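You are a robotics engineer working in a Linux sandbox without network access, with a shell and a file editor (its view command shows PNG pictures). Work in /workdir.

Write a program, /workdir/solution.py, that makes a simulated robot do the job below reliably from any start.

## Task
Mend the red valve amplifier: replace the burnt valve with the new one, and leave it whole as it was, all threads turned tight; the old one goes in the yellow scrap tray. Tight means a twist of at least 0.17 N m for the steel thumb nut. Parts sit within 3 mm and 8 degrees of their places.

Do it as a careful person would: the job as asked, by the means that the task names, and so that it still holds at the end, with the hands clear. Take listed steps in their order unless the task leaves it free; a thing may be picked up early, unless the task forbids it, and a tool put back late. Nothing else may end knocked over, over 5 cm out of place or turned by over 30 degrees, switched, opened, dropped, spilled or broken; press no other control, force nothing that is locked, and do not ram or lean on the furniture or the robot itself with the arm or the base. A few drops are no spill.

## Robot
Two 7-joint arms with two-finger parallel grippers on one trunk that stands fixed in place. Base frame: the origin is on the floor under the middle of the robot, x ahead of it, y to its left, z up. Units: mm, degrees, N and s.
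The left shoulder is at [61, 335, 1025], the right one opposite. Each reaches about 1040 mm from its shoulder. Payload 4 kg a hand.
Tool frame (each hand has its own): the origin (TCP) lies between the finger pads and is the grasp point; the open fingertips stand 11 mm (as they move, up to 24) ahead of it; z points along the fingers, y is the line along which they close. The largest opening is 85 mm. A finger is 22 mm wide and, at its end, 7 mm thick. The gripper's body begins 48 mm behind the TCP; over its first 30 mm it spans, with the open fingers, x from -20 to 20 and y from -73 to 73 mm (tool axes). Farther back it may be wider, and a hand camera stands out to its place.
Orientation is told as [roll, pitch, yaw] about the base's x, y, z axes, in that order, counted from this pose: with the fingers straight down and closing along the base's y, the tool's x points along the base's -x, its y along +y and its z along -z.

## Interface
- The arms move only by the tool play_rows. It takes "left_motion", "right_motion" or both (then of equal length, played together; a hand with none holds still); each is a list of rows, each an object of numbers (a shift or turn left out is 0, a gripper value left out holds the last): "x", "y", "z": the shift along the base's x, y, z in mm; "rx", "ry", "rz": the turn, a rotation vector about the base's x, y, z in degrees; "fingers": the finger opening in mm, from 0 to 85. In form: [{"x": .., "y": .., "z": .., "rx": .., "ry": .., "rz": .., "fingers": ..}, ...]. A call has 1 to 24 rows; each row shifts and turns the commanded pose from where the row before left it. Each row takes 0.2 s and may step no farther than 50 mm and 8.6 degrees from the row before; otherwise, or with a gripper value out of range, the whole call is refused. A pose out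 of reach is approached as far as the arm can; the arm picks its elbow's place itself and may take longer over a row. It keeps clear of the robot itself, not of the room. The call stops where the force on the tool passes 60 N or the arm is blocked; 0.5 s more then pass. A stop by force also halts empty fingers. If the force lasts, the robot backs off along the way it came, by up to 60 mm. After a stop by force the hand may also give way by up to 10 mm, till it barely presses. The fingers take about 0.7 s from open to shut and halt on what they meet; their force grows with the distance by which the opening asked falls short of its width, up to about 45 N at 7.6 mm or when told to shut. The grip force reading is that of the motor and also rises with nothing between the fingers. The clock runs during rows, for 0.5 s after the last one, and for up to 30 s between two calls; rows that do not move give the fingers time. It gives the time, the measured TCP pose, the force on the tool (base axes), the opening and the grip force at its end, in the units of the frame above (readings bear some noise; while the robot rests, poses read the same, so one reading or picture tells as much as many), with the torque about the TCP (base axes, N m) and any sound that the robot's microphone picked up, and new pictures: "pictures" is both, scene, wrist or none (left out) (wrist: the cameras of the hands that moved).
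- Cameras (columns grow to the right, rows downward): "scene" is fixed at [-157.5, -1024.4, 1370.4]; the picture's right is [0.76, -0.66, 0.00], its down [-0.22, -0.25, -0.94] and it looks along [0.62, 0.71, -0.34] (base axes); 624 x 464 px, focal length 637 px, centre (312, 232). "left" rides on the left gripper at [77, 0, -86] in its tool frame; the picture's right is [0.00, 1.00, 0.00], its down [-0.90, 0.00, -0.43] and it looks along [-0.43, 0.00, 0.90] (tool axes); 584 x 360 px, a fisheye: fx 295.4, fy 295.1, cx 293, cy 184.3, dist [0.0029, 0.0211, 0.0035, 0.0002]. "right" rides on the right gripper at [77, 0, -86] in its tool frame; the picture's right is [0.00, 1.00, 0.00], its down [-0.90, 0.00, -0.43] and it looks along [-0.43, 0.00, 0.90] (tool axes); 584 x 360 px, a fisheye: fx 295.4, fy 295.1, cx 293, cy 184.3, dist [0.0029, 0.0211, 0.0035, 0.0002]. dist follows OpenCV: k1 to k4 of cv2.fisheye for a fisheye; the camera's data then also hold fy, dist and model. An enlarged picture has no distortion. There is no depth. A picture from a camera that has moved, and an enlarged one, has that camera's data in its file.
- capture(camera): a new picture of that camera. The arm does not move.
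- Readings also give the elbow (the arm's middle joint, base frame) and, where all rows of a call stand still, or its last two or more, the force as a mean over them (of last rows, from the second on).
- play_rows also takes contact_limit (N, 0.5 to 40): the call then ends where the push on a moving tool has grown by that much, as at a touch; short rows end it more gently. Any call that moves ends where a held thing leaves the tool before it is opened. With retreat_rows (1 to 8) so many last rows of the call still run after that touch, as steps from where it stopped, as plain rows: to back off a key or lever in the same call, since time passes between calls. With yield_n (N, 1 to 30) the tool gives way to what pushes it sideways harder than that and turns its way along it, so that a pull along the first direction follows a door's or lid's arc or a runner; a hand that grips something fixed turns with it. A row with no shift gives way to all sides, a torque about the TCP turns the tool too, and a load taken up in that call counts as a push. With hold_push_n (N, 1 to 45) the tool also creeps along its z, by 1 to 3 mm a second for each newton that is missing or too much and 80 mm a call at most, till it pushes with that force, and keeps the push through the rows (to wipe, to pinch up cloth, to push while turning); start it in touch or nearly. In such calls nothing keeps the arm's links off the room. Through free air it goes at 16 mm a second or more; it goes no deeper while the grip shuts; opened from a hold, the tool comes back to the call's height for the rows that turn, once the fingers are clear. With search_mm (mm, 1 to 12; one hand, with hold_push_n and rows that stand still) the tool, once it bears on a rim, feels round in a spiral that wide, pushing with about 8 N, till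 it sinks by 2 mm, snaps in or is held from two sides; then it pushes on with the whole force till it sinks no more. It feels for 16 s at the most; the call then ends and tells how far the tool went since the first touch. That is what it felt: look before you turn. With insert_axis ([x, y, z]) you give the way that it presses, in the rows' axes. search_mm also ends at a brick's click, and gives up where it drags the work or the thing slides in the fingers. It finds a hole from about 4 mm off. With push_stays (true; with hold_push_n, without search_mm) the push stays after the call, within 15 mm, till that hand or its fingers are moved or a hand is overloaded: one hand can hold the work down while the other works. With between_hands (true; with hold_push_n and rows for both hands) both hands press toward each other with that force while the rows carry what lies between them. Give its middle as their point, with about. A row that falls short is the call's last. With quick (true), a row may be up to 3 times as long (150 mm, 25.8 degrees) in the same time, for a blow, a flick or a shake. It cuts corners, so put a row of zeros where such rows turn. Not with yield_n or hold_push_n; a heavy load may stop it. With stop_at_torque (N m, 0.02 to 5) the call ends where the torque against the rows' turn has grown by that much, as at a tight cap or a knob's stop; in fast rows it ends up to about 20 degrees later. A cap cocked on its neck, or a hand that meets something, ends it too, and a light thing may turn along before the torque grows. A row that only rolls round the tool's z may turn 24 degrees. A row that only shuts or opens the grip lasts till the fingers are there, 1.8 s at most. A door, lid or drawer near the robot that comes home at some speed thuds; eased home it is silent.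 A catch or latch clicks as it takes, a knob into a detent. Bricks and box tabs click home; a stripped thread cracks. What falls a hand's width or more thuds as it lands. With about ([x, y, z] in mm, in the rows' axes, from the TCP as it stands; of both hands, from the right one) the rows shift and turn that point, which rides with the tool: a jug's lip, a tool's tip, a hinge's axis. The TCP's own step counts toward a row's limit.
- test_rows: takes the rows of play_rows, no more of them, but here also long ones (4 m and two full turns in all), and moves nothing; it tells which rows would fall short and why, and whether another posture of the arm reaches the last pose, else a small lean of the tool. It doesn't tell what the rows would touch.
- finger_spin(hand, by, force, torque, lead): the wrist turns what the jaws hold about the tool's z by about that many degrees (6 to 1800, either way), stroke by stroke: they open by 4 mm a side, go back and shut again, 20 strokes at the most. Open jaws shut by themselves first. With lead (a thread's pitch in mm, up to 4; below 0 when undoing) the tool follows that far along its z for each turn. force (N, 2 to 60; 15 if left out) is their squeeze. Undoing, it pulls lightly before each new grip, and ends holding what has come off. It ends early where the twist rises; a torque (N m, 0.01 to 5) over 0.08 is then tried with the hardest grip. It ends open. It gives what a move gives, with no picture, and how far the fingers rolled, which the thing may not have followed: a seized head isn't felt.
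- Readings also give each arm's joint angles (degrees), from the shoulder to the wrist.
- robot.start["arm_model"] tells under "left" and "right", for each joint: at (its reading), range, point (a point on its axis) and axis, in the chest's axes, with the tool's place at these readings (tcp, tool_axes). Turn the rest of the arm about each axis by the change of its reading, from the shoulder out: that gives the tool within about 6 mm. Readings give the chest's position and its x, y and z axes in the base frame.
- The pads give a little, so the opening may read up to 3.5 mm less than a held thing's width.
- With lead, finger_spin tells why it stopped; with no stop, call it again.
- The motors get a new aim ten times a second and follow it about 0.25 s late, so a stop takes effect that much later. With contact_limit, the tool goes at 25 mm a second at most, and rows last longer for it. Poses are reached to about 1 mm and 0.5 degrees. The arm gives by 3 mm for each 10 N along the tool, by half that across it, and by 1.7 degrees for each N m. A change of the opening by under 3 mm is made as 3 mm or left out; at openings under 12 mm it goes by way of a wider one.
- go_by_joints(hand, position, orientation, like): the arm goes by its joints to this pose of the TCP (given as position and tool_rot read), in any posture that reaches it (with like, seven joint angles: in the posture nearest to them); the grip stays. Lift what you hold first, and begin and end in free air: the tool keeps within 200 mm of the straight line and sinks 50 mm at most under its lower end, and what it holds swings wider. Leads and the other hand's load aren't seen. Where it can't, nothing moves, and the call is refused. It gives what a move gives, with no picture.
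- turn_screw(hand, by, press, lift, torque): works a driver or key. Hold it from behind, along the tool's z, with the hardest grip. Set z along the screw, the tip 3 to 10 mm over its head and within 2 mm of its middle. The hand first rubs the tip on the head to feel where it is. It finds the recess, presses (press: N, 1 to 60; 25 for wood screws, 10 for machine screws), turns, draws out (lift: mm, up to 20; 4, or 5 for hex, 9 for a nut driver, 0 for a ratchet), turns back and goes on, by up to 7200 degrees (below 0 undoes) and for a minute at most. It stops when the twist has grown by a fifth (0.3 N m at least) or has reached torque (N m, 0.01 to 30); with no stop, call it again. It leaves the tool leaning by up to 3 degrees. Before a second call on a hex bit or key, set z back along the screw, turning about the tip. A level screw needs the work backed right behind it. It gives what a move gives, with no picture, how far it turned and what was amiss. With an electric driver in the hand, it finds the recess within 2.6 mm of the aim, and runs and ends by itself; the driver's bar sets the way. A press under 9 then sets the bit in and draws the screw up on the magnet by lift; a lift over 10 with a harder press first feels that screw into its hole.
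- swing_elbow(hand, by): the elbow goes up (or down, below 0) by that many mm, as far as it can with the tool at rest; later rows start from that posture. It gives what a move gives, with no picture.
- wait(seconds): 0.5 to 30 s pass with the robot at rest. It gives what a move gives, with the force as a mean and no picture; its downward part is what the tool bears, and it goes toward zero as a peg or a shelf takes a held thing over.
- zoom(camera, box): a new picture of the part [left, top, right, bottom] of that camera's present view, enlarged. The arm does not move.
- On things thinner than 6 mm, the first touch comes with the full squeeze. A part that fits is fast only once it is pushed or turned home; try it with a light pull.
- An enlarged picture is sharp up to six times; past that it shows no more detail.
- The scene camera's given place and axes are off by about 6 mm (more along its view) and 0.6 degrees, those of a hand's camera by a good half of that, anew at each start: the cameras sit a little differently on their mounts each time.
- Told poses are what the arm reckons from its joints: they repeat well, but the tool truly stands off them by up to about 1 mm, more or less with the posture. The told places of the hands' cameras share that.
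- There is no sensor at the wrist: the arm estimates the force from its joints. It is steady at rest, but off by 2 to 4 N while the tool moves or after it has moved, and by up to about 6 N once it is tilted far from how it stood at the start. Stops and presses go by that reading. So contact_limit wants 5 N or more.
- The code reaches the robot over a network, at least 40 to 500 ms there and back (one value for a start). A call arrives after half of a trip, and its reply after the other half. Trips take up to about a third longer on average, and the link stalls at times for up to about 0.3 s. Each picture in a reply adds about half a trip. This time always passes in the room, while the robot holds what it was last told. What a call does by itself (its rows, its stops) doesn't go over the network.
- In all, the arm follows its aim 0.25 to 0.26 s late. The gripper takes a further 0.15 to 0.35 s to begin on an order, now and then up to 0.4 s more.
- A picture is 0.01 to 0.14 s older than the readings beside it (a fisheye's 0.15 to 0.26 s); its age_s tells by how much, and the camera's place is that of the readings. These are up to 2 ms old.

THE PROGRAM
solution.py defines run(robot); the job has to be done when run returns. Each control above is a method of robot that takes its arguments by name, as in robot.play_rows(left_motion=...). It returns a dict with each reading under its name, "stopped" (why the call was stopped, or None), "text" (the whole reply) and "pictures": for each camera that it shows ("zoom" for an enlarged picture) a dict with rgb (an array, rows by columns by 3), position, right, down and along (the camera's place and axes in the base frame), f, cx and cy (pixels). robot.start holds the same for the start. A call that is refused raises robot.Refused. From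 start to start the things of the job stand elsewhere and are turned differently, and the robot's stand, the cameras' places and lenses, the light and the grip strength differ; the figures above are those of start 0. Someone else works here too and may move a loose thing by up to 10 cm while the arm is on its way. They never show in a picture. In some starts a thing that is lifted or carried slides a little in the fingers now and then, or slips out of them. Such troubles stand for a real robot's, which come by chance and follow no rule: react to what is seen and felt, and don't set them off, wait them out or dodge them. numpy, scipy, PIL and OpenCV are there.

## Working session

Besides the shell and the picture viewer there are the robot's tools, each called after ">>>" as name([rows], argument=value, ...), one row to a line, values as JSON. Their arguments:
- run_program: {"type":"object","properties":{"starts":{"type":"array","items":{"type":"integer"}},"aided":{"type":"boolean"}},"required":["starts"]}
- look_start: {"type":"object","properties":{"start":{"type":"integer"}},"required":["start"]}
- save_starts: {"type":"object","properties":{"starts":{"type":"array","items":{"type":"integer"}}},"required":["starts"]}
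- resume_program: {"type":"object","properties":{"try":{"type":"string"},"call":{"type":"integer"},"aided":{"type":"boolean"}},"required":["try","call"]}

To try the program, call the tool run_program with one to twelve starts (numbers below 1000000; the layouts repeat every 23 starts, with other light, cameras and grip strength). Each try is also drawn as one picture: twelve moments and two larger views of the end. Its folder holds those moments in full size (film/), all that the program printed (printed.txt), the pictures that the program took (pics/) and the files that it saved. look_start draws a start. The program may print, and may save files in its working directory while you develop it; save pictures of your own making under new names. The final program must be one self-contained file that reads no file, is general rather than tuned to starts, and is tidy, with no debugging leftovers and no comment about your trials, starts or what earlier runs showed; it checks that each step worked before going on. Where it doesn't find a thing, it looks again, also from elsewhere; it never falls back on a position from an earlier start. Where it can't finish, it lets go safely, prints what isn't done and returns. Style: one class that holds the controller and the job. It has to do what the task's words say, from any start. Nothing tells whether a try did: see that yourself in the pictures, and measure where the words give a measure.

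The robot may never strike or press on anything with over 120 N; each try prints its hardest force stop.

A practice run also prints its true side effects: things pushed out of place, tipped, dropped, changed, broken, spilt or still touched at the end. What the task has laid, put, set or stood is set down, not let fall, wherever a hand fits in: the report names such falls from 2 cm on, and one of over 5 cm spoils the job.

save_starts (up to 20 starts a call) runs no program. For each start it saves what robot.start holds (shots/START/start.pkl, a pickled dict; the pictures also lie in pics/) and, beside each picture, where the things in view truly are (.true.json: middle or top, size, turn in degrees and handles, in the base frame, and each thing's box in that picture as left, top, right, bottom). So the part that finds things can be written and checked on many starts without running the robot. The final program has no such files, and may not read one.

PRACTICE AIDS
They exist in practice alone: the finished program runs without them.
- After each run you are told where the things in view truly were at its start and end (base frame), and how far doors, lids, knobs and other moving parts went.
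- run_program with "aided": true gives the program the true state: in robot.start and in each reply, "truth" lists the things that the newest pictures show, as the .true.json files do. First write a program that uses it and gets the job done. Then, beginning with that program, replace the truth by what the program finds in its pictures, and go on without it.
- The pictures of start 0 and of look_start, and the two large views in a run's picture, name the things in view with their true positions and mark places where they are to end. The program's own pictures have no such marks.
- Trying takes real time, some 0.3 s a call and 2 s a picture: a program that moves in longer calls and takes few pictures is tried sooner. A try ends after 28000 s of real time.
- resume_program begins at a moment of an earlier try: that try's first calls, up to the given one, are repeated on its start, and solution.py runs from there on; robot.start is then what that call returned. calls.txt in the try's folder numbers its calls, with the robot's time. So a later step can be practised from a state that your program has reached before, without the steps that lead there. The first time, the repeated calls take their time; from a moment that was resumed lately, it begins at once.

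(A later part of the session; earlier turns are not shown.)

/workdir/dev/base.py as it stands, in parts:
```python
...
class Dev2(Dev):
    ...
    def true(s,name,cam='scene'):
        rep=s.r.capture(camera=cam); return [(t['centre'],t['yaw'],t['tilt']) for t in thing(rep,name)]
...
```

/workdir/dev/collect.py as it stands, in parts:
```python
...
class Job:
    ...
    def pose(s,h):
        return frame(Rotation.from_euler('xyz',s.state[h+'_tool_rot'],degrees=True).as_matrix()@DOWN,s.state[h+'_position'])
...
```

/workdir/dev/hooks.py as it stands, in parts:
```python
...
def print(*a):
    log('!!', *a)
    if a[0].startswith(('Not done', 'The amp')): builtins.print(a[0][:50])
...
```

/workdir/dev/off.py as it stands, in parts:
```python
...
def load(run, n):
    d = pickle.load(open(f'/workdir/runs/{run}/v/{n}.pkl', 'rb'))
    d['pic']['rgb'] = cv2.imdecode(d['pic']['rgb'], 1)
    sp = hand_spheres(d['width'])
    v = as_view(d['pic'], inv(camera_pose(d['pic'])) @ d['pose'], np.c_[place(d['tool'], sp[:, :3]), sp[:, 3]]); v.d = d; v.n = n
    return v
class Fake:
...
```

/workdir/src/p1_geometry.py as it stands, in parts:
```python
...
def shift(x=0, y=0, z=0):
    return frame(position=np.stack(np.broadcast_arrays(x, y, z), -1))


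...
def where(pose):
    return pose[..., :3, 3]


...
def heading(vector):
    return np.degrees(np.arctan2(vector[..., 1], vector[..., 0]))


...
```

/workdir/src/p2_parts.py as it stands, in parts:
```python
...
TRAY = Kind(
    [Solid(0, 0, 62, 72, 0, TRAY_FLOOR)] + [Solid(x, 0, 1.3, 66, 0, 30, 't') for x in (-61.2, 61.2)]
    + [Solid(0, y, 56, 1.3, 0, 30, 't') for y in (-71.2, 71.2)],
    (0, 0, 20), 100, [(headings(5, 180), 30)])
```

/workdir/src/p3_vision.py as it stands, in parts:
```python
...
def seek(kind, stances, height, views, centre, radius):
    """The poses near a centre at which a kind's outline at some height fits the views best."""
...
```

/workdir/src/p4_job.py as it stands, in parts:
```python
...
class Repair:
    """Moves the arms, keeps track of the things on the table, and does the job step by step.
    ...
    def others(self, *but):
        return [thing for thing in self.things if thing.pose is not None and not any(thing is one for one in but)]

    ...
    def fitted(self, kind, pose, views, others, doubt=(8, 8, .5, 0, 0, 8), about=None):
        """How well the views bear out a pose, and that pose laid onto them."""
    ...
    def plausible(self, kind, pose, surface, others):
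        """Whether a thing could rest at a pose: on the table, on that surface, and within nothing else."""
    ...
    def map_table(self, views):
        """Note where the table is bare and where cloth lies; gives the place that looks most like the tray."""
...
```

```bash
cd /workdir && head -24 runs/024_start21/log.txt | cut -c1-220; echo; head -24 runs/022_start21/log.txt | cut -c1-220; cat dev/off.py dev/pre.py sv.py; cat shots/21/pics/*scene*.true.json | head -c 2500
```

```text
    jump [-12.  16. -47.  82.  12.  87. 145.] [-53.  21. -49.  97.  24.  50. -19.]
    jump [  4.  18. -33.  76.  10.  88. 144.] [-52.  21. -49.  97.  24.  51. -19.]
  spot amplifier r130 right views [0, 1] False [0.14, 0.29, 0.09, 0.08, 0.13] None cpu 4.3
  spot amplifier r130 right views [2, 3] True [0.8, 0.12, 0.12, 0.1, 0.09] at [639.6  -4.  799.8] err [-3.4 -1.   0.8] yaw -94.5/-95.0 tilt 0.0/0 cpu 4.6
  spot amplifier r25 right views [4, 5] True [0.79] at [639.2  -4.1 800.7] err [-3.8 -1.1  1.7] yaw -94.5/-95.0 tilt 0.0/0 cpu 0.3
  calibrate right [ 2.   0.7  2.7  0.2 -0.1 -0.2] at [611.   -1.9 841.5] err [-3.  -1.9  1.5] yaw -94.5/-95.0 tilt 0.0/0
  calibrate left [ 0.2  2.4 -2.4 -0.  -0.1 -0.1] at [612.9   0.4 840.6] err [-1.1  0.4  0.6] yaw -94.8/-95.0 tilt 0.0/0
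  spot scrap tray r130 left views [16, 17] False [0.23, 0.17, 0.13, 0.24, 0.16] None cpu 0.6
  spot scrap tray r130 left views [18, 19] False [0.24, 0.18, 0.15, 0.12, 0.15] None cpu 0.6
  spot scrap tray r130 left views [20, 21] False [0.23, 0.24, 0.13, 0.13, 0.26] None cpu 0.6
  spot scrap tray r130 left views [22, 23] False [] None cpu 0.3
  spot scrap tray r130 left views [24, 25] False [0.15, 0.24, 0.16, 0.17, 0.14] None cpu 0.6
  spot scrap tray r130 left views [26, 27] False [] None cpu 0.3
  spot scrap tray r130 left views [28, 29] False [] None cpu 0.3
  spot scrap tray r130 right views [30, 31] False [0.17, 0.16, 0.16, 0.16, 0.09] None cpu 0.5
    jump [-76. -77. -41. 114. -49.  90.  27.] [  2.  14. -74. 114.  47.  82. -96.]
  spot scrap tray r130 left views [32, 33] False [0.14, 0.17, 0.16, 0.11, 0.12] None cpu 0.6
  spot scrap tray r130 right views [34, 35] False [0.14, 0.19, 0.12, 0.14, 0.14] None cpu 0.6
    jump [ -67.  -14. -132.  106.   28.   59.  -61.] [ 33.  18. -58. 106.  51.  79. -88.]
  spot scrap tray r130 left views [36, 37] False [0.1, 0.11, 0.11] None cpu 0.5
    jump [ 50. -49.  71. 115.  21.  61.  16.] [-128.   17.  -73.  112.  -21.   62.   66.]
    jump [-143.   -4. -175.  115.   38.   68.  -79.] [-27.  18. -79. 113.  50.  85. -99.]
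  spot scrap tray r130 left views [38, 39] False [0.18, 0.11] None cpu 0.4
    jump [ -64.  -10. -126.  111.   30.   62.  -68.] [ 15.  17. -71. 111.  50.  82. -94.]

== survey [] t 0.0 cpu 0 wall 0
    jump [-12.  16. -47.  82.  12.  87. 145.] [-53.  21. -49.  97.  24.  50. -19.]
    jump [  4.  18. -33.  76.  10.  88. 144.] [-52.  21. -49.  97.  24.  51. -19.]
  spot amplifier r130 right views [0, 1] True [0.11, 0.79, 0.09, 0.13, 0.1] at [639.4  -3.8 799.3] err [-3.6 -0.8  0.3] yaw -94.6/-95.0 tilt 0.0/0 cpu 4.0
  spot amplifier r25 right views [2, 3] True [0.77] at [639.4  -4.1 799.8] err [-3.6 -1.1  0.8] yaw -94.6/-95.0 tilt 0.0/0 cpu 0.2
  calibrate right [ 1.7 -0.5  3.   0.2 -0.2 -0. ] at [612.   -0.7 840.4] err [-2.  -0.7  0.4] yaw -94.6/-95.0 tilt 0.0/0
  calibrate left [ 0.1  1.6 -2.8 -0.2 -0.1  0. ] at [612.2  -0.1 839.9] err [-1.8 -0.1 -0.1] yaw -95.1/-95.0 tilt 0.0/0
  spot scrap tray r130 left views [14, 15] True [0.75, 0.13, 0.24, 0.18, 0.19] at [869.7 245.9 765.4] err [-2.3  0.9  0.4] yaw 109.5/-70.0 tilt 0.0/0 cpu 0.6
  spot scrap tray r25 left views [16, 17] True [0.8] at [871.9 246.4 765.9] err [-0.1  1.4  0.9] yaw 109.6/-70.0 tilt 0.0/0 cpu 0.2
  spot valve holder r130 right views [18, 19] True [0.8, 0.46, 0.3, 0.32, 0.3] at [ 653.7 -262.5  762.3] err [-2.3 -0.5  0.3] yaw 77.1/-103.0 tilt 0.0/0 cpu 0.6
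  spot valve holder r25 right views [20, 21] True [0.79] at [ 654.6 -262.2  762.2] err [-1.4 -0.2  0.2] yaw 77.1/-103.0 tilt 0.0/0 cpu 0.1
  spot valve holder r130 right views [22, 23] True [0.78] at [ 654.  -262.2  762.3] err [-2.  -0.2  0.3] yaw 77.0/-103.0 tilt 0.0/0 cpu 0.1
  spot new valve r130 right views [22, 23] True [0.83, 0.82] at [ 654.6 -261.7  803.6] err [-1.4  0.3  0.6] yaw 80.5/-103.0 tilt 0.0/0 cpu 0.1
  spot valve holder r90 right views [24, 25] True [0.77] at [ 654.6 -262.1  762.2] err [-1.4 -0.1  0.2] yaw 77.1/-103.0 tilt 0.0/0 cpu 0.1
  spot new valve r25 right views [24, 25] True [0.84, 0.85] at [ 654.8 -262.2  803.3] err [-1.2 -0.2  0.3] yaw 78.2/-103.0 tilt 0.0/0 cpu 0.1
== remove_nut ['right thumb nut'] t 125.6 cpu 9 wall 198
  spot amplifier r25 right views [26, 27] True [0.89] at [640.9  -3.2 798.9] err [-2.1 -0.2 -0.1] yaw -94.6/-95.0 tilt 0.0/0 cpu 0.2
  check amplifier view 28 [0.78] at [640.9  -3.2 798.9] err [-2.1 -0.2 -0.1] yaw -94.6/-95.0 tilt 0.0/0
  lift right thumb nut right strokes 33 width 23.3 force 35.5 joints [ -7.  64. -65.  73.  57.  76.  63.] t 288.9
  inspect right thumb nut view 29 [0.93] change [-0.5 -0.   0.2 -0.   0.7  0. ] 
     was at [ 586.7 -377.8  808. ] err [0.7 0.2 0. ] yaw -60.1/7.0 tilt 0.1/0 
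     now at [ 586.9 -378.4  807.8] err [ 0.9 -0.4 -0.2] yaw -60.1/7.0 tilt 0.7/0
    stop in row 8 (right hand): touch [ 587.1 -377.5  775.8] [-0.4, 0.9, 1.1] 307.0
    stop in row 4 (right hand): touch [ 587.2 -377.5  775.8] [-0.2, 0.8, 1.0] 308.4
"""offline helpers: rebuild a Repair from saved views"""
import sys, pickle, types, glob, os, time
import numpy as np, cv2
src = ''.join(open(f'/workdir/src/{n}.py').read() for n in ('p0_head', 'p1_geometry', 'p2_parts', 'p3_vision', 'p4_job'))
exec(compile(src, '/workdir/solution.py', 'exec'))
np.set_printoptions(precision=2, suppress=True, linewidth=200)
def load(run, n):
    d = pickle.load(open(f'/workdir/runs/{run}/v/{n}.pkl', 'rb'))
    d['pic']['rgb'] = cv2.imdecode(d['pic']['rgb'], 1)
    sp = hand_spheres(d['width'])
    v = as_view(d['pic'], inv(camera_pose(d['pic'])) @ d['pose'], np.c_[place(d['tool'], sp[:, :3]), sp[:, 3]]); v.d = d; v.n = n
    return v
class Fake:
    Refused = KeyError
    def __init__(s, n=0): s.start = pickle.load(open(f'/workdir/shots/{n}/start.pkl', 'rb'))
def job(run, step, view=None):
    j = Repair(Fake()); d = pickle.load(open(f'/workdir/runs/{run}/state{step}.pkl', 'rb'))
    for k, v in d.items():
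        if v is not None and k not in ('things', 'time'): setattr(j, k, v)
    for k, t in enumerate(d['things']):
        if t['name'] == 'cloth': j.add('cloth', Kind([Solid(*p) for p in t['kind']], (0, 0, 0), 100, []), pose=t['pose'])
        else: vars(j.things[k]).update({a: b for a, b in t.items() if a != 'kind'})
    if view is not None:
        for t in j.things:
            if t.name != 'cloth': t.pose, t.seated = view.d['things'][t.name]
    return j
def truth(v, name): return [t for t in v.d['truth'] or [] if name in t['name']]
def draw(v, items, gamma=.7):
    im = (255 * (v.image[..., ::-1] / 255) ** gamma).astype(np.uint8).copy()
    for solids, pose, col in items:
        _, p, _ = sight(v, solids, pose, [])
        for u in image_of(v, p): cv2.circle(im, (int(u[0]), int(u[1])), 1, col, -1)
    c = np.zeros((584, 584, 3), np.uint8); c[:im.shape[0], :im.shape[1]] = im[:584, :584]
    cv2.putText(c, str(v.n), (4, 16), 0, .55, (0, 255, 255), 1)
    return c
def montage(ims, cols, scale=1):
    ims = [cv2.resize(i, None, fx=scale, fy=scale, interpolation=cv2.INTER_AREA) for i in ims]
    while len(ims) % cols: ims.append(0 * ims[0])
    cv2.imwrite('/tmp/m.png', np.vstack([np.hstack(ims[i:i + cols]) for i in range(0, len(ims), cols)]))
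def begin(robot, hand):
    d = pickle.load(open(RESUME, 'rb')); robot.start.setdefault('pictures', {}).update(d['lenses'])
    if 'arm_model' not in robot.start: robot.start['arm_model'] = {h: {'point': [0, d['shoulders'][h] - robot.start['chest position']]} for h in HANDS}
    j = Dev(robot); j.t0 = time.time(); j.restore(RESUME); j.hand = hand
    return j
"""sv.py RUN cols scale gamma idx... : montage of saved views -> /tmp/m.png"""
import sys,pickle,cv2,numpy as np
run,cols,scale,gamma=sys.argv[1],int(sys.argv[2]),float(sys.argv[3]),float(sys.argv[4])
ims=[]
for i in sys.argv[5:]:
    r=run
    if ':' in i: r,i=i.split(':')
    d=pickle.load(open(f'/workdir/runs/{r}/v/{i}.pkl','rb'))
    im=cv2.imdecode(d['pic']['rgb'],1)[...,::-1]
    im=(255*(im/255.)**gamma).astype(np.uint8)
    c=np.zeros((584,584,3),np.uint8); c[:im.shape[0],:im.shape[1]]=im[:584,:584]
    c=cv2.resize(c,None,fx=scale,fy=scale,interpolation=cv2.INTER_AREA)
    cv2.putText(c,str(i),(4,16),0,.55,(0,255,255),1); ims.append(c)
while len(ims)%cols: ims.append(0*ims[0])
cv2.imwrite('/tmp/m.png',np.vstack([np.hstack(ims[i:i+cols]) for i in range(0,len(ims),cols)]))
{"time_s": 0.0, "things": [{"name": "red valve amplifier", "centre": [643.0, -3.0, 799.0], "size": [320.0, 183.0, 98.0], "yaw": -95.0, "tilt": 0, "foot_top_z": [750.0, 848.0], "box": [237, 258, 459, 416]}, {"name": "black valve guard", "centre": [614.0, 0.0, 840.0], "size": [284.0, 56.0, 88.0], "yaw": -95.0, "tilt": 0, "foot_top_z": [796.0, 884.0], "box": [258, 251, 398, 375]}, {"name": "small valve", "centre": [618.0, 59.0, 828.0], "size": [23.0, 23.0, 61.0], "yaw": -95.0, "tilt": 0, "foot_top_z": [797.0, 858.0], "box": [289, 286, 304, 309]}, {"name": "small valve", "centre": [615.0, 20.0, 828.0], "size": [23.0, 23.0, 61.0], "yaw": -95.0,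 "tilt": 0, "foot_top_z": [797.0, 858.0], "box": [308, 295, 320, 319]}, {"name": "new valve", "centre": [656.0, -262.0, 803.0], "size": [32.0, 32.0, 79.0], "yaw": -103.0, "tilt": 0, "foot_top_z": [764.0, 843.0], "box": [476, 358, 506, 416]}, {"name": "steel thumb nut", "centre": [624.0, 125.0, 807.0], "size": [25.0, 25.0, 16.0], "yaw": -95.0, "tilt": 0, "foot_top_z": [799.0, 815.0], "box": [265, 284, 271, 298]}, {"name": "steel thumb nut", "centre": [603.0, -126.0, 807.0], "size": [25.0, 25.0, 16.0], "yaw": -95.0, "tilt": 0, "foot_top_z": [799.0, 815.0], "box": [370, 348, 390, 366]}, {"name": "burnt valve", "centre": [610.0, -46.0, 837.0], "size": [32.0, 32.0, 79.0], "yaw": -95.0, "tilt": 0, "foot_top_z": [797.0, 876.0], "box": [330, 308, 344, 339]}, {"name": "yellow scrap tray", "top": [872.0, 245.0, 754.0], "size": [120.0, 140.0], "yaw": -70.0}, {"name": "wooden valve holder", "centre": [656.0, -262.0, 762.0], "size": [56.0, 56.0, 25.0], "yaw": -103.0, "tilt": 0, "foot_top_z": [750.0, 775.0], "box": [455, 396, 522, 445]}, {"name": "blue cloth", "centre": [668.0, 310.0, 771.0], "corners": [[793.0, 383.0, 752.0], [576.0, 334.0, 773.0], [555.0, 290.0, 751.0], [746.0, 299.0, 781.0]], "top_z": 813.0, "own_corners": [[555.0, 290.0, 751.0], [659.0, 310.0, 751.0], [793.0, 383.0, 752.0], [630.0, 268.0, 754.0]], "lies_open": 0.18, "box": [180, 239, 268, 301]}]}
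```

```bash
cd /workdir && python sv.py 024_start21 4 0.6 0.8 0 1 2 3 12 13 14 15 16 17 18 19 022_start21:10 022_start21:11 022_start21:12 022_start21:13
```

```text
(no output)
```

View /tmp/m.png

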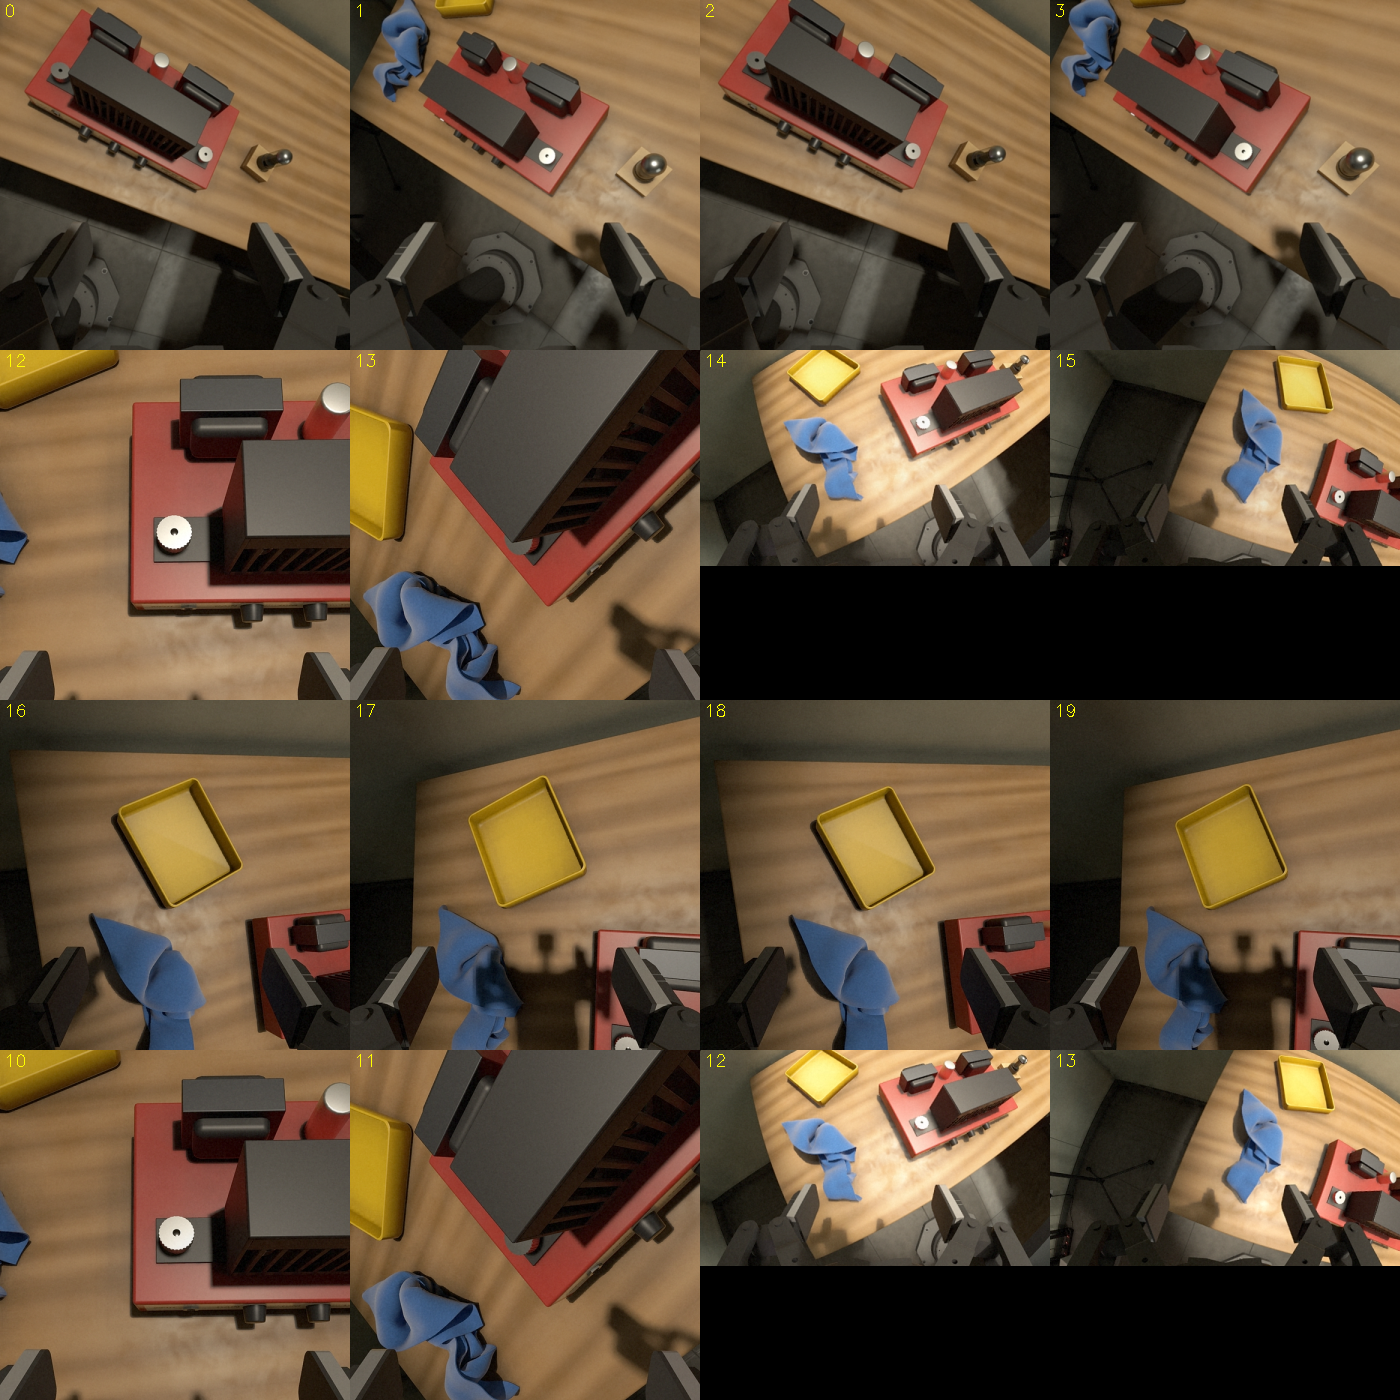

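```bash
cd /workdir && cat > /tmp/a.py <<'E'
exec(open('/workdir/dev/off.py').read())
R='024_start21'
j=Repair(Fake(21))
v=load(R,14)
for t in j.things: t.pose,t.seated=v.d['things'][t.name]
j.table=j.amplifier.pose[2,3]-46
views=[load(R,n) for n in range(6,20)]
print([(v.n,v.image.shape) for v in views])
whole=[v for v in views if v.image.shape[0]==360]
print(j.map_table(whole))
print(j.outline.reshape(-1,2))
cv2.imwrite('/tmp/m.png',cv2.resize((j.margins*3).clip(0,255).astype(np.uint8),None,fx=2,fy=2))
vs=[load(R,16),load(R,17)]
for st,h in TRAY.stances:
    ps=seek(TRAY,shift(z=j.table)@st,j.table+h,vs,np.array([872,245,770]),130)
    for p in ps[:4]: print(where(p),heading(p[:3,0]),j.plausible(TRAY,p,j.table,j.others()),j.fitted(TRAY,p,vs,j.others())[0])
E
python /tmp/a.py
```

```text
[(6, (584, 584, 3)), (7, (584, 584, 3)), (8, (584, 584, 3)), (9, (360, 584, 3)), (10, (360, 584, 3)), (11, (584, 584, 3)), (12, (584, 584, 3)), (13, (584, 584, 3)), (14, (360, 584, 3)), (15, (360, 584, 3)), (16, (584, 584, 3)), (17, (584, 584, 3)), (18, (584, 584, 3)), (19, (584, 584, 3))]
[877.8  247.46 750.58]
[[1012.8   387.46]
 [1007.8   402.46]
 [ 992.8   417.46]
 [ 952.8   432.46]
 [ 907.8   442.46]
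 [ 767.8   447.46]
 [ 642.8   447.46]
 [ 542.8   442.46]
 [ 512.8   422.46]
 [ 507.8   417.46]
 [ 502.8   412.46]
 [ 457.8   282.46]
 [ 452.8   262.46]
 [ 452.8   242.46]
 [ 482.8  -672.54]
 [ 532.8  -742.54]
 [ 552.8  -762.54]
 [ 582.8  -787.54]
 [ 622.8  -792.54]
 [ 867.8  -792.54]
 [ 932.8  -772.54]
 [ 972.8  -757.54]
 [ 987.8  -747.54]
 [1002.8  -732.54]
 [1007.8  -722.54]
 [1012.8  -677.54]]
[867.71 246.43 750.58] 110.0 False 0.7543446741281449
[862.   252.14 750.58] 20.0 False 0.4499094265195087
[862.   357.86 750.58] 90.0 False 0.19163119589454658
[924.86 360.71 750.58] 90.0 True 0.23305959486040237
```

```bash
cd /workdir && grep -v "spot\|jump" runs/024_start12/log.txt | cut -c1-170 | head -90
```

```text
  calibrate right [ 1.5 -1.7 -3.1  0.  -0.   0.2] at [627.9  -7.2 838. ] err [ 3.9  1.8 -2. ] yaw -86.1/-86.0 tilt 0.0/0
  calibrate left [ 1.1 -3.1  5.  -0.1  0.1 -0.1] at [624.4  -8.7 838.9] err [ 0.4  0.3 -1.1] yaw -85.9/-86.0 tilt 0.0/0
  check amplifier view 28 [0.62] at [657.   -5.1 797.4] err [ 4.   1.9 -1.6] yaw -86.1/-86.0 tilt 0.0/0
aim [ 636.7 -132.8  828.4]
gripped [ 633.9 -132.4  828. ] rot [-0.5, -0.1, -86.0] F [-9.5, -3.5, 1.2] w 24.8 t 184.3
   truth [633.0, -135.0, 807.0] -86.0 0
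half [ 633.1 -132.8  827.9] rot [-0.5, 0.3, -52.2] F [-12.0, -3.4, -1.5] w 24.8 t 186.5
strokes 3 [ 631.9 -131.2  827.7] rot [-0.4, 0.1, -52.1] F [-10.8, -2.8, 0.1] w 23.2 t 198.0
strokes 6 [ 632.  -131.4  828.2] rot [-0.4, 0.3, -52.1] F [-11.9, -3.4, 0.9] w 24.8 t 209.8
strokes 9 [ 632.6 -131.9  828. ] rot [-0.4, 0.3, -52.2] F [-10.8, -0.6, -0.9] w 23.2 t 221.2
strokes 12 [ 632.6 -131.9  828. ] rot [-0.4, 0.4, -52.1] F [-10.4, -2.0, 0.5] w 24.8 t 232.7
strokes 15 [ 631.9 -131.5  828.3] rot [-0.3, 0.1, -52.1] F [-11.0, -2.1, 3.1] w 23.2 t 244.5
strokes 18 [ 632.7 -132.   827.8] rot [-0.4, 0.2, -51.9] F [-11.7, -0.8, -1.2] w 24.8 t 255.8
strokes 21 [ 632.5 -131.8  828.2] rot [-0.3, 0.1, -52.1] F [-9.9, -0.9, -0.2] w 22.8 t 267.3
strokes 24 [ 632.5 -131.8  828. ] rot [-0.3, 0.1, -52.0] F [-12.8, -3.4, 1.8] w 24.8 t 278.6
strokes 27 [ 632.2 -131.6  828.7] rot [-0.4, 0.4, -52.0] F [-11.2, -3.5, 1.8] w 23.2 t 290.8
strokes 30 [ 632.5 -131.7  827.7] rot [-0.4, 0.2, -51.9] F [-11.9, 0.1, 0.8] w 24.8 t 302.4
strokes 31 None [ 632.6 -131.9  828.1] rot [-0.3, 0.4, -52.0] F [-10.8, -4.2, 0.2] w 23.2 t 309.7
strokes 32 None [ 632.8 -131.7  827.6] rot [-0.4, 0.5, -51.8] F [-10.1, -2.1, 0.4] w 24.8 t 317.0
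strokes 33 None [ 632.9 -131.8  828.1] rot [-0.4, 0.3, -52.1] F [-10.3, -2.3, 1.0] w 22.8 t 324.6
strokes 34 None [ 633.  -131.8  827.8] rot [-0.4, 0.6, -52.1] F [-9.1, -2.8, 0.4] w 24.8 t 332.2
strokes 35 None [ 633.2 -131.7  828. ] rot [-0.7, 0.2, -52.2] F [-8.6, -2.5, 3.5] w 22.8 t 339.7
strokes 36 None [ 633.2 -131.8  827.9] rot [-0.4, 0.5, -52.2] F [-11.5, -1.3, -0.1] w 24.8 t 347.3
strokes 37 None [ 633.3 -132.2  827.6] rot [-0.4, 0.6, -52.1] F [-11.9, -1.1, 2.0] w 22.8 t 354.9
strokes 38 None [ 633.  -131.9  828.2] rot [-0.3, 0.4, -51.9] F [-10.6, -1.3, 1.0] w 24.8 t 362.6
strokes 39 None [ 633.  -131.8  827.7] rot [-0.3, 0.5, -52.1] F [-11.3, -0.5, 1.9] w 22.8 t 370.1
strokes 40 None [ 633.6 -132.3  827.9] rot [-0.4, 0.3, -51.9] F [-9.7, -0.8, -0.4] w 24.8 t 377.4
strokes 41 None [ 633.  -131.9  828.1] rot [-0.5, 0.1, -52.1] F [-9.2, -3.3, 1.9] w 22.8 t 384.8
strokes 42 None [ 633.4 -131.9  828.4] rot [-0.4, 0.4, -51.8] F [-9.3, -1.6, 1.1] w 24.8 t 392.3
strokes 43 None [ 633.8 -132.5  827.8] rot [-0.3, 0.3, -52.2] F [-10.4, 0.5, 0.6] w 22.8 t 399.9
strokes 44 None [ 633.5 -132.1  828. ] rot [-0.6, 0.2, -51.9] F [-9.4, -1.0, 1.1] w 24.8 t 407.4
strokes 45 None [ 633.5 -132.   827.5] rot [-0.3, 0.4, -52.0] F [-10.5, -1.8, 1.8] w 22.8 t 414.6
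strokes 46 None [ 633.5 -132.3  827.8] rot [-0.3, 0.3, -52.0] F [-10.5, -2.5, -1.6] w 24.8 t 422.1
strokes 47 None [ 633.4 -131.9  828. ] rot [-0.4, 0.4, -51.8] F [-9.6, -1.7, 0.0] w 22.8 t 429.6
  lift right thumb nut right strokes 48 width 24.8 force 37.3 joints [ -3.  64. -57.  64.  51.  76.  80.] t 435.6
strokes 48 True [ 633.8 -132.1  880.3] rot [-0.3, 0.4, -52.2] F [-1.5, 0.0, 1.3] w 24.8 t 439.5
  check amplifier view 30 [0.83] at [657.   -5.1 797.4] err [ 3.   1.9 -1.6] yaw -86.1/-86.0 tilt 0.0/0
  inspect right thumb nut view 31 [0.88] change [-0.2 -0.   1.4 -0.   1.1 -0. ] 
     was at [ 637.1 -130.3  860.6] err [ 0.1  2.7 -2.4] yaw -85.8/-85.0 tilt 0.4/0 
     now at [ 637.2 -130.7  859.2] err [ 0.2  2.3 -3.8] yaw -85.8/-85.0 tilt 0.8/0
    stop in row 7 (right hand): touch [ 636.5 -129.7  833.4] [-1.0, -1.7, 0.3] 454.9
    stop in row 3 (right hand): touch [ 636.7 -129.6  833.4] [-2.7, -1.2, -0.5] 456.5
  lowered right thumb nut 3.6 [ 636.7 -130.3  802.4] joints [ -0.  61. -50.  63.  45.  74.  49.] t 456.5
   truth [636.0, -133.0, 818.0] -85.0 1
 lateral 1 False [ 3.7 -0.1 -0.4] [ 640.5 -129.8  833.8] rot [-0.2, -1.3, -85.9] F [-1.4, -1.6, -2.0] w 24.8 t 460.2
 lateral -1 False [-3.7  0.   1. ] [ 633.1 -129.7  835.2] rot [-0.1, -1.2, -85.9] F [-1.7, -0.8, -1.7] w 24.8 t 462.9
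  check amplifier view 33 [0.72] at [657.   -5.1 797.4] err [ 3.   1.9 -1.6] yaw -86.1/-86.0 tilt 0.0/0
  inspect right thumb nut view 34 [0.91] change [-0.3  0.   0.6 -0.  -0.2 -0. ] 
     was at [ 635.9 -133.1  860.7] err [-0.1  1.9 -3.3] yaw -86.4/-85.0 tilt 0.1/1 
     now at [ 636.  -133.3  860.1] err [ 0.   1.7 -3.9] yaw -86.4/-85.0 tilt 0.3/1
    stop in row 8 (right hand): touch [ 637.1 -131.9  833.6] [-3.3, -1.4, -0.1] 476.4
    stop in row 4 (right hand): touch [ 637.1 -131.8  833.6] [-3.3, -1.6, 0.8] 478.1
  lowered right thumb nut 3.2 [ 636.7 -132.8  802.4] joints [ -1.  61. -49.  64.  45.  73.  49.] t 478.1
    stop in row 4 (right hand): it sank and bears again, or is held from two sides [ 633.8 -131.5  827.2] [-0.5, -1.2, -1.4] 485.4
  felt [-3.3  0.3 -6.4 -0.  -0.   0.4] F [-0.5, -1.2, -1.4] dt 7
   truth [634.0, -135.0, 812.0] -85.0 0
    stop in row 5 (right hand): touch [ 633.8 -131.5  827.2] [-1.0, -1.0, -2.6] 489.4
 lateral 1 True [0.  0.1 0. ] [ 633.8 -131.5  827.2] rot [-0.2, -1.0, -86.0] F [-1.0, -1.0, -2.6] w 24.8 t 489.4
 lateral -1 False [0. 0. 0.] [ 633.8 -131.6  827.2] rot [0.0, -0.9, -86.1] F [5.6, 0.6, -3.9] w 24.8 t 491.3
  felt [ 0.5  0.1 -1.7 -0.1 -0.  -3.4] F [-6.6, 3.1, 3.8] dt 18
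   truth [634.0, -135.0, 812.0] -87.0 0
 pull back 0.0 [ 634.7 -135.   825. ] rot [0.4, -1.1, -56.5] F [-4.7, 1.3, -4.2] w 23.5 t 513.6
 pull 17 0.1 [ 634.6 -135.5  824.9] rot [0.2, -0.8, -72.7] F [-4.4, 0.9, -2.9] w 23.2 t 517.5
   truth [634.0, -135.0, 812.0] -97.0 0
 pull 34 0.0 [ 634.3 -135.4  824.6] rot [0.4, -0.9, -89.8] F [-4.6, -0.5, -2.0] w 23.2 t 521.9
   truth [634.0, -135.0, 812.0] -114.0 0
 pull 51 0.0 [ 633.9 -135.3  824.5] rot [0.2, -1.1, -106.9] F [-7.5, 0.6, -1.0] w 23.2 t 526.4
   truth [634.0, -135.0, 812.0] -131.0 0
 pull 68 0.0 [ 633.3 -135.1  824.8] rot [0.1, -1.1, -123.7] F [-6.9, -0.1, -1.7] w 22.8 t 530.9
   truth [634.0, -135.0, 812.0] -147.0 0
 pull stroke 2 0.0 [ 632.7 -135.5  823.4] rot [0.0, -0.8, -123.6] F [-5.3, -1.2, -0.6] w 24.8 t 538.9
   truth [634.0, -135.0, 811.0] 145.0 0
 pull stroke 3 0.0 [ 632.5 -135.9  823.5] rot [0.0, -1.1, -123.7] F [-7.2, -2.7, 0.6] w 22.8 t 547.2
   truth [634.0, -135.0, 811.0] 78.0 0
 pull stroke 4 0.0 [ 632.7 -135.9  823.6] rot [0.0, -1.0, -123.8] F [-7.1, -2.5, -0.1] w 24.8 t 555.3
   truth [634.0, -135.0, 811.0] 10.0 0
```

```bash
cd /workdir && for d in runs/022_start*; do echo $d; grep "  tighten" $d/log.txt | cut -c1-400; done
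```

```text
runs/022_start1
  tighten 24:0.14 21:-0.06 18:0.01 15:-0.09 12:0.06 9:0.00 6:0.03 5:-0.18 4:-0.05 3:-0.02 2:-0.03 1:0.17 0:0.11 -1:0.16 -2:0.28 -3:0.21 z 828.3
  tighten 24:-0.03 21:-0.02 18:-0.08 15:0.02 12:-0.03 9:-0.04 6:-0.08 5:-0.01 4:-0.02 3:-0.02 2:0.04 1:0.19 0:0.17 -1:0.15 -2:0.24 -3:-0.03 -4:0.20 -5:0.15 -6:0.27 -7:0.23 z 828.3
runs/022_start10
  tighten 24:0.06 21:0.01 18:0.03 15:-0.05 12:0.10 9:0.10 6:0.23 5:-0.02 4:0.04 3:0.22 2:0.21 z 828.2
  tighten 24:-0.02 21:-0.11 18:-0.01 15:0.21 14:-0.01 11:-0.11 8:-0.07 5:0.16 4:0.02 3:-0.06 2:0.05 1:0.27 0:0.15 -1:-0.03 -2:0.16 -3:0.22 -4:0.25 z 828.4
runs/022_start12
  tighten 39:-0.16 36:-0.04 33:0.01 30:-0.04 27:0.08 24:-0.02 21:-0.04 18:-0.03 15:0.12 12:0.19 9:0.13 6:0.06 5:0.02 4:-0.17 3:0.17 2:0.17 1:-0.03 0:0.19 -1:0.15 -2:0.34 -3:0.28 z 828.2
  tighten 24:0.06 21:-0.01 18:-0.12 15:-0.03 12:-0.03 9:0.07 6:-0.02 5:0.06 4:-0.17 3:0.00 2:-0.05 1:0.23 0:-0.02 -1:-0.03 -2:-0.15 -3:0.00 -4:0.10 -5:0.13 -6:0.13 -7:0.05 -8:-0.01 -9:0.00 -10:0.00 -11:-0.03 -12:-0.05 -13:0.21 -14:-0.04 -15:-0.02 -16:0.13 -17:0.04 -18:0.28 -19:0.11 -20:0.16 -21:0.00 -22:0.01 -23:0.28 -24:0.04 -25:0.09 -26:0.05 -27:0.06 -28:0.02 -29:-0.11 -30:0.22 -31:0.19 -32:0.20
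  tighten -44:-0.05 -45:0.20 -46:0.08 -47:0.30 -48:0.37 z 828.6
runs/022_start14
  tighten 24:0.01 21:0.01 18:0.04 15:-0.10 12:-0.11 9:-0.07 6:0.05 5:-0.09 4:0.08 3:-0.11 2:-0.05 1:0.21 0:0.06 -1:0.11 -2:0.10 -3:-0.07 -4:0.05 -5:0.12 -6:0.12 -7:-0.01 -8:0.07 -9:0.02 -10:0.21 -11:0.23 z 829.4
  tighten 24:-0.03 21:-0.08 18:0.05 15:-0.03 12:-0.02 9:0.07 6:-0.03 5:-0.01 4:0.02 3:0.10 2:-0.05 1:0.27 0:0.14 -1:0.10 -2:0.21 -3:0.16 -4:0.17 -5:0.18 -6:0.20 -7:0.33 -8:0.27 z 829.3
runs/022_start16
  tighten 27:0.03 24:0.01 21:0.04 18:0.00 15:-0.01 12:-0.01 9:0.01 6:0.02 5:0.01 4:-0.02 3:0.38 2:0.16 1:0.14 0:0.21 -1:0.18 -2:0.14 -3:0.19 -4:0.08 -5:0.14 -6:0.28 -7:0.21 z 830.1
  tighten 27:0.08 24:-0.04 21:-0.08 18:-0.05 15:-0.03 12:-0.03 9:-0.04 6:0.03 5:-0.05 4:-0.03 3:0.53 2:0.36 z 828.2
runs/022_start17
  tighten 24:0.07 21:-0.04 18:-0.05 15:-0.03 12:0.01 9:0.00 6:0.03 5:0.08 4:-0.12 3:0.02 2:-0.02 1:0.29 0:0.15 -1:0.12 -2:0.15 -3:0.08 -4:0.10 -5:0.10 -6:0.11 -7:0.25 -8:0.13 -9:0.18 -10:0.11 -11:0.30 -12:0.07 -13:0.12 -14:0.26 -15:0.24 z 828.1
  tighten 24:0.12 21:-0.09 18:-0.14 15:0.14 12:-0.01 9:-0.06 6:-0.01 5:-0.10 4:-0.09 3:0.04 2:-0.11 1:0.08 0:0.37 -1:0.28 z 828.6
runs/022_start18
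runs/022_start21
  tighten 24:-0.10 21:0.11 18:0.02 15:0.00 12:-0.08 9:0.18 6:-0.08 5:-0.03 4:0.11 3:-0.12 2:-0.02 1:0.28 0:0.27 z 829.2
  tighten 24:0.17 21:0.20 18:0.17 15:-0.11 12:0.01 9:-0.17 6:0.00 5:-0.02 4:-0.02 3:0.01 2:0.05 1:0.22 0:0.22 z 829.1
runs/022_start4
  tighten 27:-0.11 24:0.00 21:0.04 18:0.10 15:-0.06 12:0.02 9:0.01 6:0.00 5:0.02 4:0.24 3:0.05 2:0.17 1:0.13 0:0.15 -1:0.22 -2:0.05 -3:0.23 -4:0.11 -5:0.15 -6:0.26 -7:0.04 -8:0.23 -9:0.14 -10:0.20 -11:0.27 -12:0.15 -13:0.26 -14:0.40 z 829.0
runs/022_start6
  tighten 24:-0.05 21:-0.18 18:-0.15 15:-0.03 12:0.01 9:-0.02 6:0.00 5:0.03 4:-0.04 3:0.07 2:-0.07 1:0.32 0:0.13 -1:0.22 -2:0.01 -3:0.21 -4:0.05 -5:0.38 -6:0.30 z 827.8
  tighten 24:-0.16 21:0.04 18:0.00 15:0.00 12:0.06 9:0.15 6:-0.03 5:-0.04 4:0.00 3:0.19 2:0.00 1:0.21 0:0.24 z 828.7
runs/022_start7
  tighten 24:0.00 21:-0.01 18:0.05 15:0.02 12:0.02 9:0.01 6:-0.01 5:-0.02 4:-0.02 3:-0.01 2:-0.05 1:0.23 0:0.17 -1:0.17 -2:0.17 -3:0.21 -4:0.11 -5:0.10 -6:0.23 -7:0.15 -8:0.16 -9:0.21 -10:0.19 -11:0.15 -12:0.25 -13:0.17 -14:0.13 -15:0.27 -16:0.21 z 828.5
  tighten 24:-0.04 21:-0.05 18:0.01 15:0.07 12:0.05 9:0.03 6:0.03 5:0.02 4:0.00 3:-0.11 2:0.01 1:0.21 0:0.12 -1:0.17 -2:0.13 -3:0.24 -4:0.13 -5:0.07 -6:0.19 -7:0.16 -8:0.05 -9:0.08 -10:0.15 -11:0.08 -12:0.13 -13:0.17 -14:0.09 -15:0.17 -16:0.12 -17:0.09 -18:0.09 -19:0.24 -20:0.26 z 829.4
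runs/022_start9
  tighten 33:0.02 30:0.02 27:-0.11 24:0.07 21:0.07 18:-0.01 15:-0.02 12:-0.08 9:0.44 8:0.32 z 829.4
  tighten 24:0.02 21:0.01 18:-0.03 15:0.01 12:-0.01 9:0.01 6:0.03 5:-0.09 4:-0.03 3:-0.01 2:-0.11 1:0.29 0:0.11 -1:0.30 -2:0.30 z 829.3
```

```bash
cd /workdir && python - <<'E'
import json,glob
for n in range(23):
    T={}
    for f in glob.glob(f'shots/{n}/pics/*.true.json'):
        for t in json.load(open(f))['things']: T[t['name']]=t
    g=lambda k:(T[k].get('centre') or T[k].get('top'),T[k].get('yaw'),T[k].get('tilt')) if k in T else None
    print(n,'amp',g('red valve amplifier'),'new',g('new valve'),'hold',g('wooden valve holder'),'tray',g('yellow scrap tray'))
E
grep -v "spot\|check" runs/022_start18/log.txt | cut -c1-150 | head -30; grep  "!!\|^==\|jump" runs/022_start10/log.txt | cut -c1-150 | head -50
```

```text
0 amp ([650.0, -24.0, 799.0], -92.0, 0) new ([769.0, -408.0, 766.0], -32.0, 91) hold None tray ([930.0, 194.0, 754.0], -111.0, None)
1 amp ([690.0, 45.0, 799.0], -89.0, 0) new ([675.0, -198.0, 766.0], -11.0, 91) hold ([653.0, -244.0, 762.0], -109.0, 0) tray ([940.0, 254.0, 754.0], -100.0, None)
2 amp ([654.0, 31.0, 799.0], -87.0, 0) new ([730.0, -263.0, 766.0], -10.0, 91) hold ([646.0, -280.0, 762.0], -110.0, 0) tray ([851.0, 248.0, 754.0], -91.0, None)
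3 amp ([627.0, 31.0, 799.0], -105.0, 0) new ([713.0, -328.0, 766.0], -173.0, 91) hold ([622.0, -283.0, 762.0], -85.0, 0) tray ([871.0, 199.0, 754.0], -85.0, None)
4 amp ([679.0, 57.0, 799.0], -75.0, 0) new ([675.0, -319.0, 766.0], 62.0, 91) hold None tray ([923.0, 189.0, 754.0], -88.0, None)
5 amp ([682.0, 28.0, 799.0], -88.0, 0) new ([672.0, -320.0, 766.0], -154.0, 91) hold None tray ([929.0, 211.0, 754.0], -102.0, None)
6 amp ([605.0, 7.0, 799.0], -79.0, 0) new ([697.0, -208.0, 766.0], -92.0, 91) hold ([650.0, -250.0, 762.0], -90.0, 0) tray ([893.0, 279.0, 754.0], -98.0, None)
7 amp ([627.0, 45.0, 799.0], -75.0, 0) new ([549.0, -308.0, 766.0], 8.0, 91) hold ([662.0, -257.0, 762.0], -101.0, 0) tray ([871.0, 203.0, 754.0], -72.0, None)
8 amp ([671.0, -60.0, 799.0], -96.0, 0) new ([753.0, -305.0, 765.0], 87.0, 91) hold None tray ([883.0, 174.0, 754.0], -106.0, None)
9 amp ([622.0, 44.0, 799.0], -77.0, 0) new ([573.0, -220.0, 766.0], 66.0, 91) hold ([624.0, -243.0, 762.0], -129.0, 0) tray ([860.0, 292.0, 754.0], -91.0, None)
10 amp ([550.0, -392.0, 799.0], -143.0, 0) new ([374.0, -622.0, 765.0], -25.0, 91) hold ([324.0, -609.0, 762.0], -117.0, 0) tray ([900.0, -427.0, 754.0], -146.0, None)
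11 amp ([613.0, 23.0, 799.0], -106.0, 0) new ([645.0, -327.0, 765.0], -96.0, 91) hold ([650.0, -273.0, 762.0], -74.0, 0) tray ([873.0, 196.0, 754.0], -81.0, None)
12 amp ([653.0, -7.0, 799.0], -86.0, 0) new ([611.0, -230.0, 766.0], 141.0, 91) hold ([691.0, -288.0, 762.0], -86.0, 0) tray ([884.0, 159.0, 754.0], -77.0, None)
13 amp ([608.0, 22.0, 799.0], -87.0, 0) new ([671.0, -401.0, 766.0], -123.0, 91) hold ([621.0, -373.0, 762.0], -84.0, 0) tray ([879.0, 157.0, 754.0], -114.0, None)
14 amp ([638.0, -21.0, 799.0], -82.0, 0) new ([682.0, -286.0, 803.0], -122.0, 0) hold ([682.0, -286.0, 762.0], -122.0, 0) tray ([883.0, 192.0, 754.0], -83.0, None)
15 amp ([581.0, 72.0, 799.0], -82.0, 0) new ([671.0, -272.0, 766.0], -99.0, 91) hold ([623.0, -259.0, 762.0], -85.0, 0) tray ([831.0, 186.0, 754.0], -77.0, None)
16 amp ([698.0, -111.0, 799.0], -103.0, 0) new ([577.0, -404.0, 766.0], -162.0, 91) hold None tray ([854.0, 168.0, 754.0], -101.0, None)
17 amp ([650.0, -113.0, 799.0], -79.0, 0) new ([671.0, -358.0, 766.0], -103.0, 91) hold ([621.0, -348.0, 762.0], -81.0, 0) tray ([871.0, 195.0, 754.0], -68.0, None)
18 amp ([481.0, -396.0, 799.0], -145.0, 0) new ([302.0, -655.0, 766.0], 140.0, 91) hold ([351.0, -586.0, 762.0], -165.0, 0) tray ([780.0, -400.0, 754.0], -136.0, None)
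19 amp ([657.0, 49.0, 799.0], -74.0, 0) new ([688.0, -267.0, 766.0], -93.0, 91) hold None tray ([918.0, 241.0, 754.0], -86.0, None)
20 amp ([626.0, 23.0, 799.0], -92.0, 0) new ([580.0, -332.0, 766.0], -158.0, 91) hold ([635.0, -261.0, 762.0], -68.0, 0) tray ([846.0, 246.0, 754.0], -90.0, None)
21 amp ([643.0, -3.0, 799.0], -95.0, 0) new ([656.0, -262.0, 803.0], -103.0, 0) hold ([656.0, -262.0, 762.0], -103.0, 0) tray ([872.0, 245.0, 754.0], -70.0, None)
22 amp ([630.0, 48.0, 799.0], -75.0, 0) new ([684.0, -282.0, 766.0], -21.0, 91) hold ([648.0, -319.0, 762.0], -116.0, 0) tray ([872.0, 170.0, 754.0], -100.0, None)
== survey [] t 0.0 cpu 0 wall 0
    jump [ -18.    8.   21.   95.   -3.   77. -140.] [-53.  21. -49.  98.  23.  50. -19.]
!! it found no way there; nothing moved
    jump [-54.  18. -51.  88.  18.  62. -14.] [-53.  21. -49.  98.  24.  50. -19.]
!! it found no way there; nothing moved
    jump [-55.  18. -51.  88.  18.  62. -14.] [-53.  21. -50.  98.  23.  50. -19.]
!! it found no way there; nothing moved
    jump [-55.  18. -51.  88.  18.  62. -14.] [-53.  21. -50.  98.  24.  50. -19.]
    jump [-54.  20. -50.  95.  22.  53. -17.] [  -5.   15.  -70.  116.   47.   88. -107.]
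!! it found no way there; nothing moved
    jump [-45.  23.  19.  81. -34. 100. 100.] [-53.  21. -49.  97.  24.  50. -19.]
!! it found no way there; nothing moved
    jump [-54.  18. -51.  88.  19.  62. -14.] [-53.  21. -49.  97.  24.  51. -19.]
!! it found no way there; nothing moved
    jump [-54.  18. -51.  88.  19.  62. -14.] [-53.  21. -49.  97.  24.  51. -19.]
!! it found no way there; nothing moved
    jump [-54.  18. -51.  88.  19.  62. -14.] [-52.  21. -48.  97.  23.  51. -19.]
!! it found no way there; nothing moved
    jump [-55.  18. -52.  88.  19.  62. -15.] [-52.  21. -48.  97.  23.  50. -19.]
!! it found no way there; nothing moved
== finish [] t 71.6 cpu 5 wall 110
!! Not done: look over the table; take off the right thumb nut; take off the left thumb nut; take off the guard; lay the burnt valve in the tray; fit 
end 73.7 wall 112
== survey [] t 0.0 cpu 0 wall 0
    jump [  20.   18.   56.   79.  -15.   91. -145.] [-52.  21. -49.  97.  24.  51. -20.]
    jump [-87. -42. -80. 106. -18.  58. -15.] [-10.  18. -60. 106.  51.  80. -88.]
!! it found no way there; nothing moved
    jump [ 21. -73.  37. 111.  41.  92.   8.] [-52.  22. -49.  97.  24.  51. -20.]
!! it found no way there; nothing moved
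    jump [ 18. -70.  40. 112.  40.  89.  11.] [-53.  21. -50.  97.  24.  50. -20.]
!! it found no way there; nothing moved
    jump [-54.  18. -51.  88.  19.  62. -15.] [-52.  21. -49.  97.  24.  50. -20.]
!! it found no way there; nothing moved
    jump [ 19. -72.  39. 111.  41.  90.  10.] [-52.  21. -49.  97.  24.  51. -19.]
    jump [-78. -35. -72. 117.  -5.  54.  25.] [-45.  13. -88. 118.  48.  79. -42.]
    jump [-134.  -18. -150.   98.   24.   44.  -62.] [ -6.  23. -46.  98.  56.  61. -90.]
!! it found no way there; nothing moved
    jump [  8. -63.  52. 113.  22.  78.   9.] [-52.  21. -49.  97.  24.  51. -19.]
    jump [-87. -30. -73. 115.  -8.  54.  34.] [-59.  13. -90. 115.  45.  73. -30.]
!! it found no way there; nothing moved
    jump [ 11. -77.  39. 110.  37.  91.  18.] [-52.  21. -49.  97.  24.  51. -20.]
    jump [ 45. -74.  66.  76.  42. 107.  69.] [-119.   36.  -31.   73.  -12.   93.  121.]
    jump [-101.  -64.  -66.  104.  -63.   64.    8.] [  -5.   22.  -50.  104.   64.   63. -101.]
    jump [ 21. -49.  84. 107.  10.  70.  45.] [-141.   22.  -50.  104.  -22.   75.   84.]
== remove_nut ['right thumb nut'] t 439.4 cpu 13 wall 603
== remove_nut ['left thumb nut'] t 620.0 cpu 14 wall 899
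== park ['guard'] t 808.9 cpu 16 wall 1204
== scrap_valve [] t 864.2 cpu 17 wall 1274
== fit_valve [] t 944.0 cpu 18 wall 1411
== fit_guard [] t 1053.9 cpu 20 wall 1603
    jump [ 69. -44.  82. 108.  18.  57.  20.] [-97.  19. -58. 105. -21.  59.  59.]
== fit_nut ['right thumb nut'] t 1140.8 cpu 21 wall 1723
== fit_nut ['left thumb nut'] t 1325.5 cpu 22 wall 2004
== finish [] t 1536.3 cpu 23 wall 2319
!! The amplifier is mended.
```

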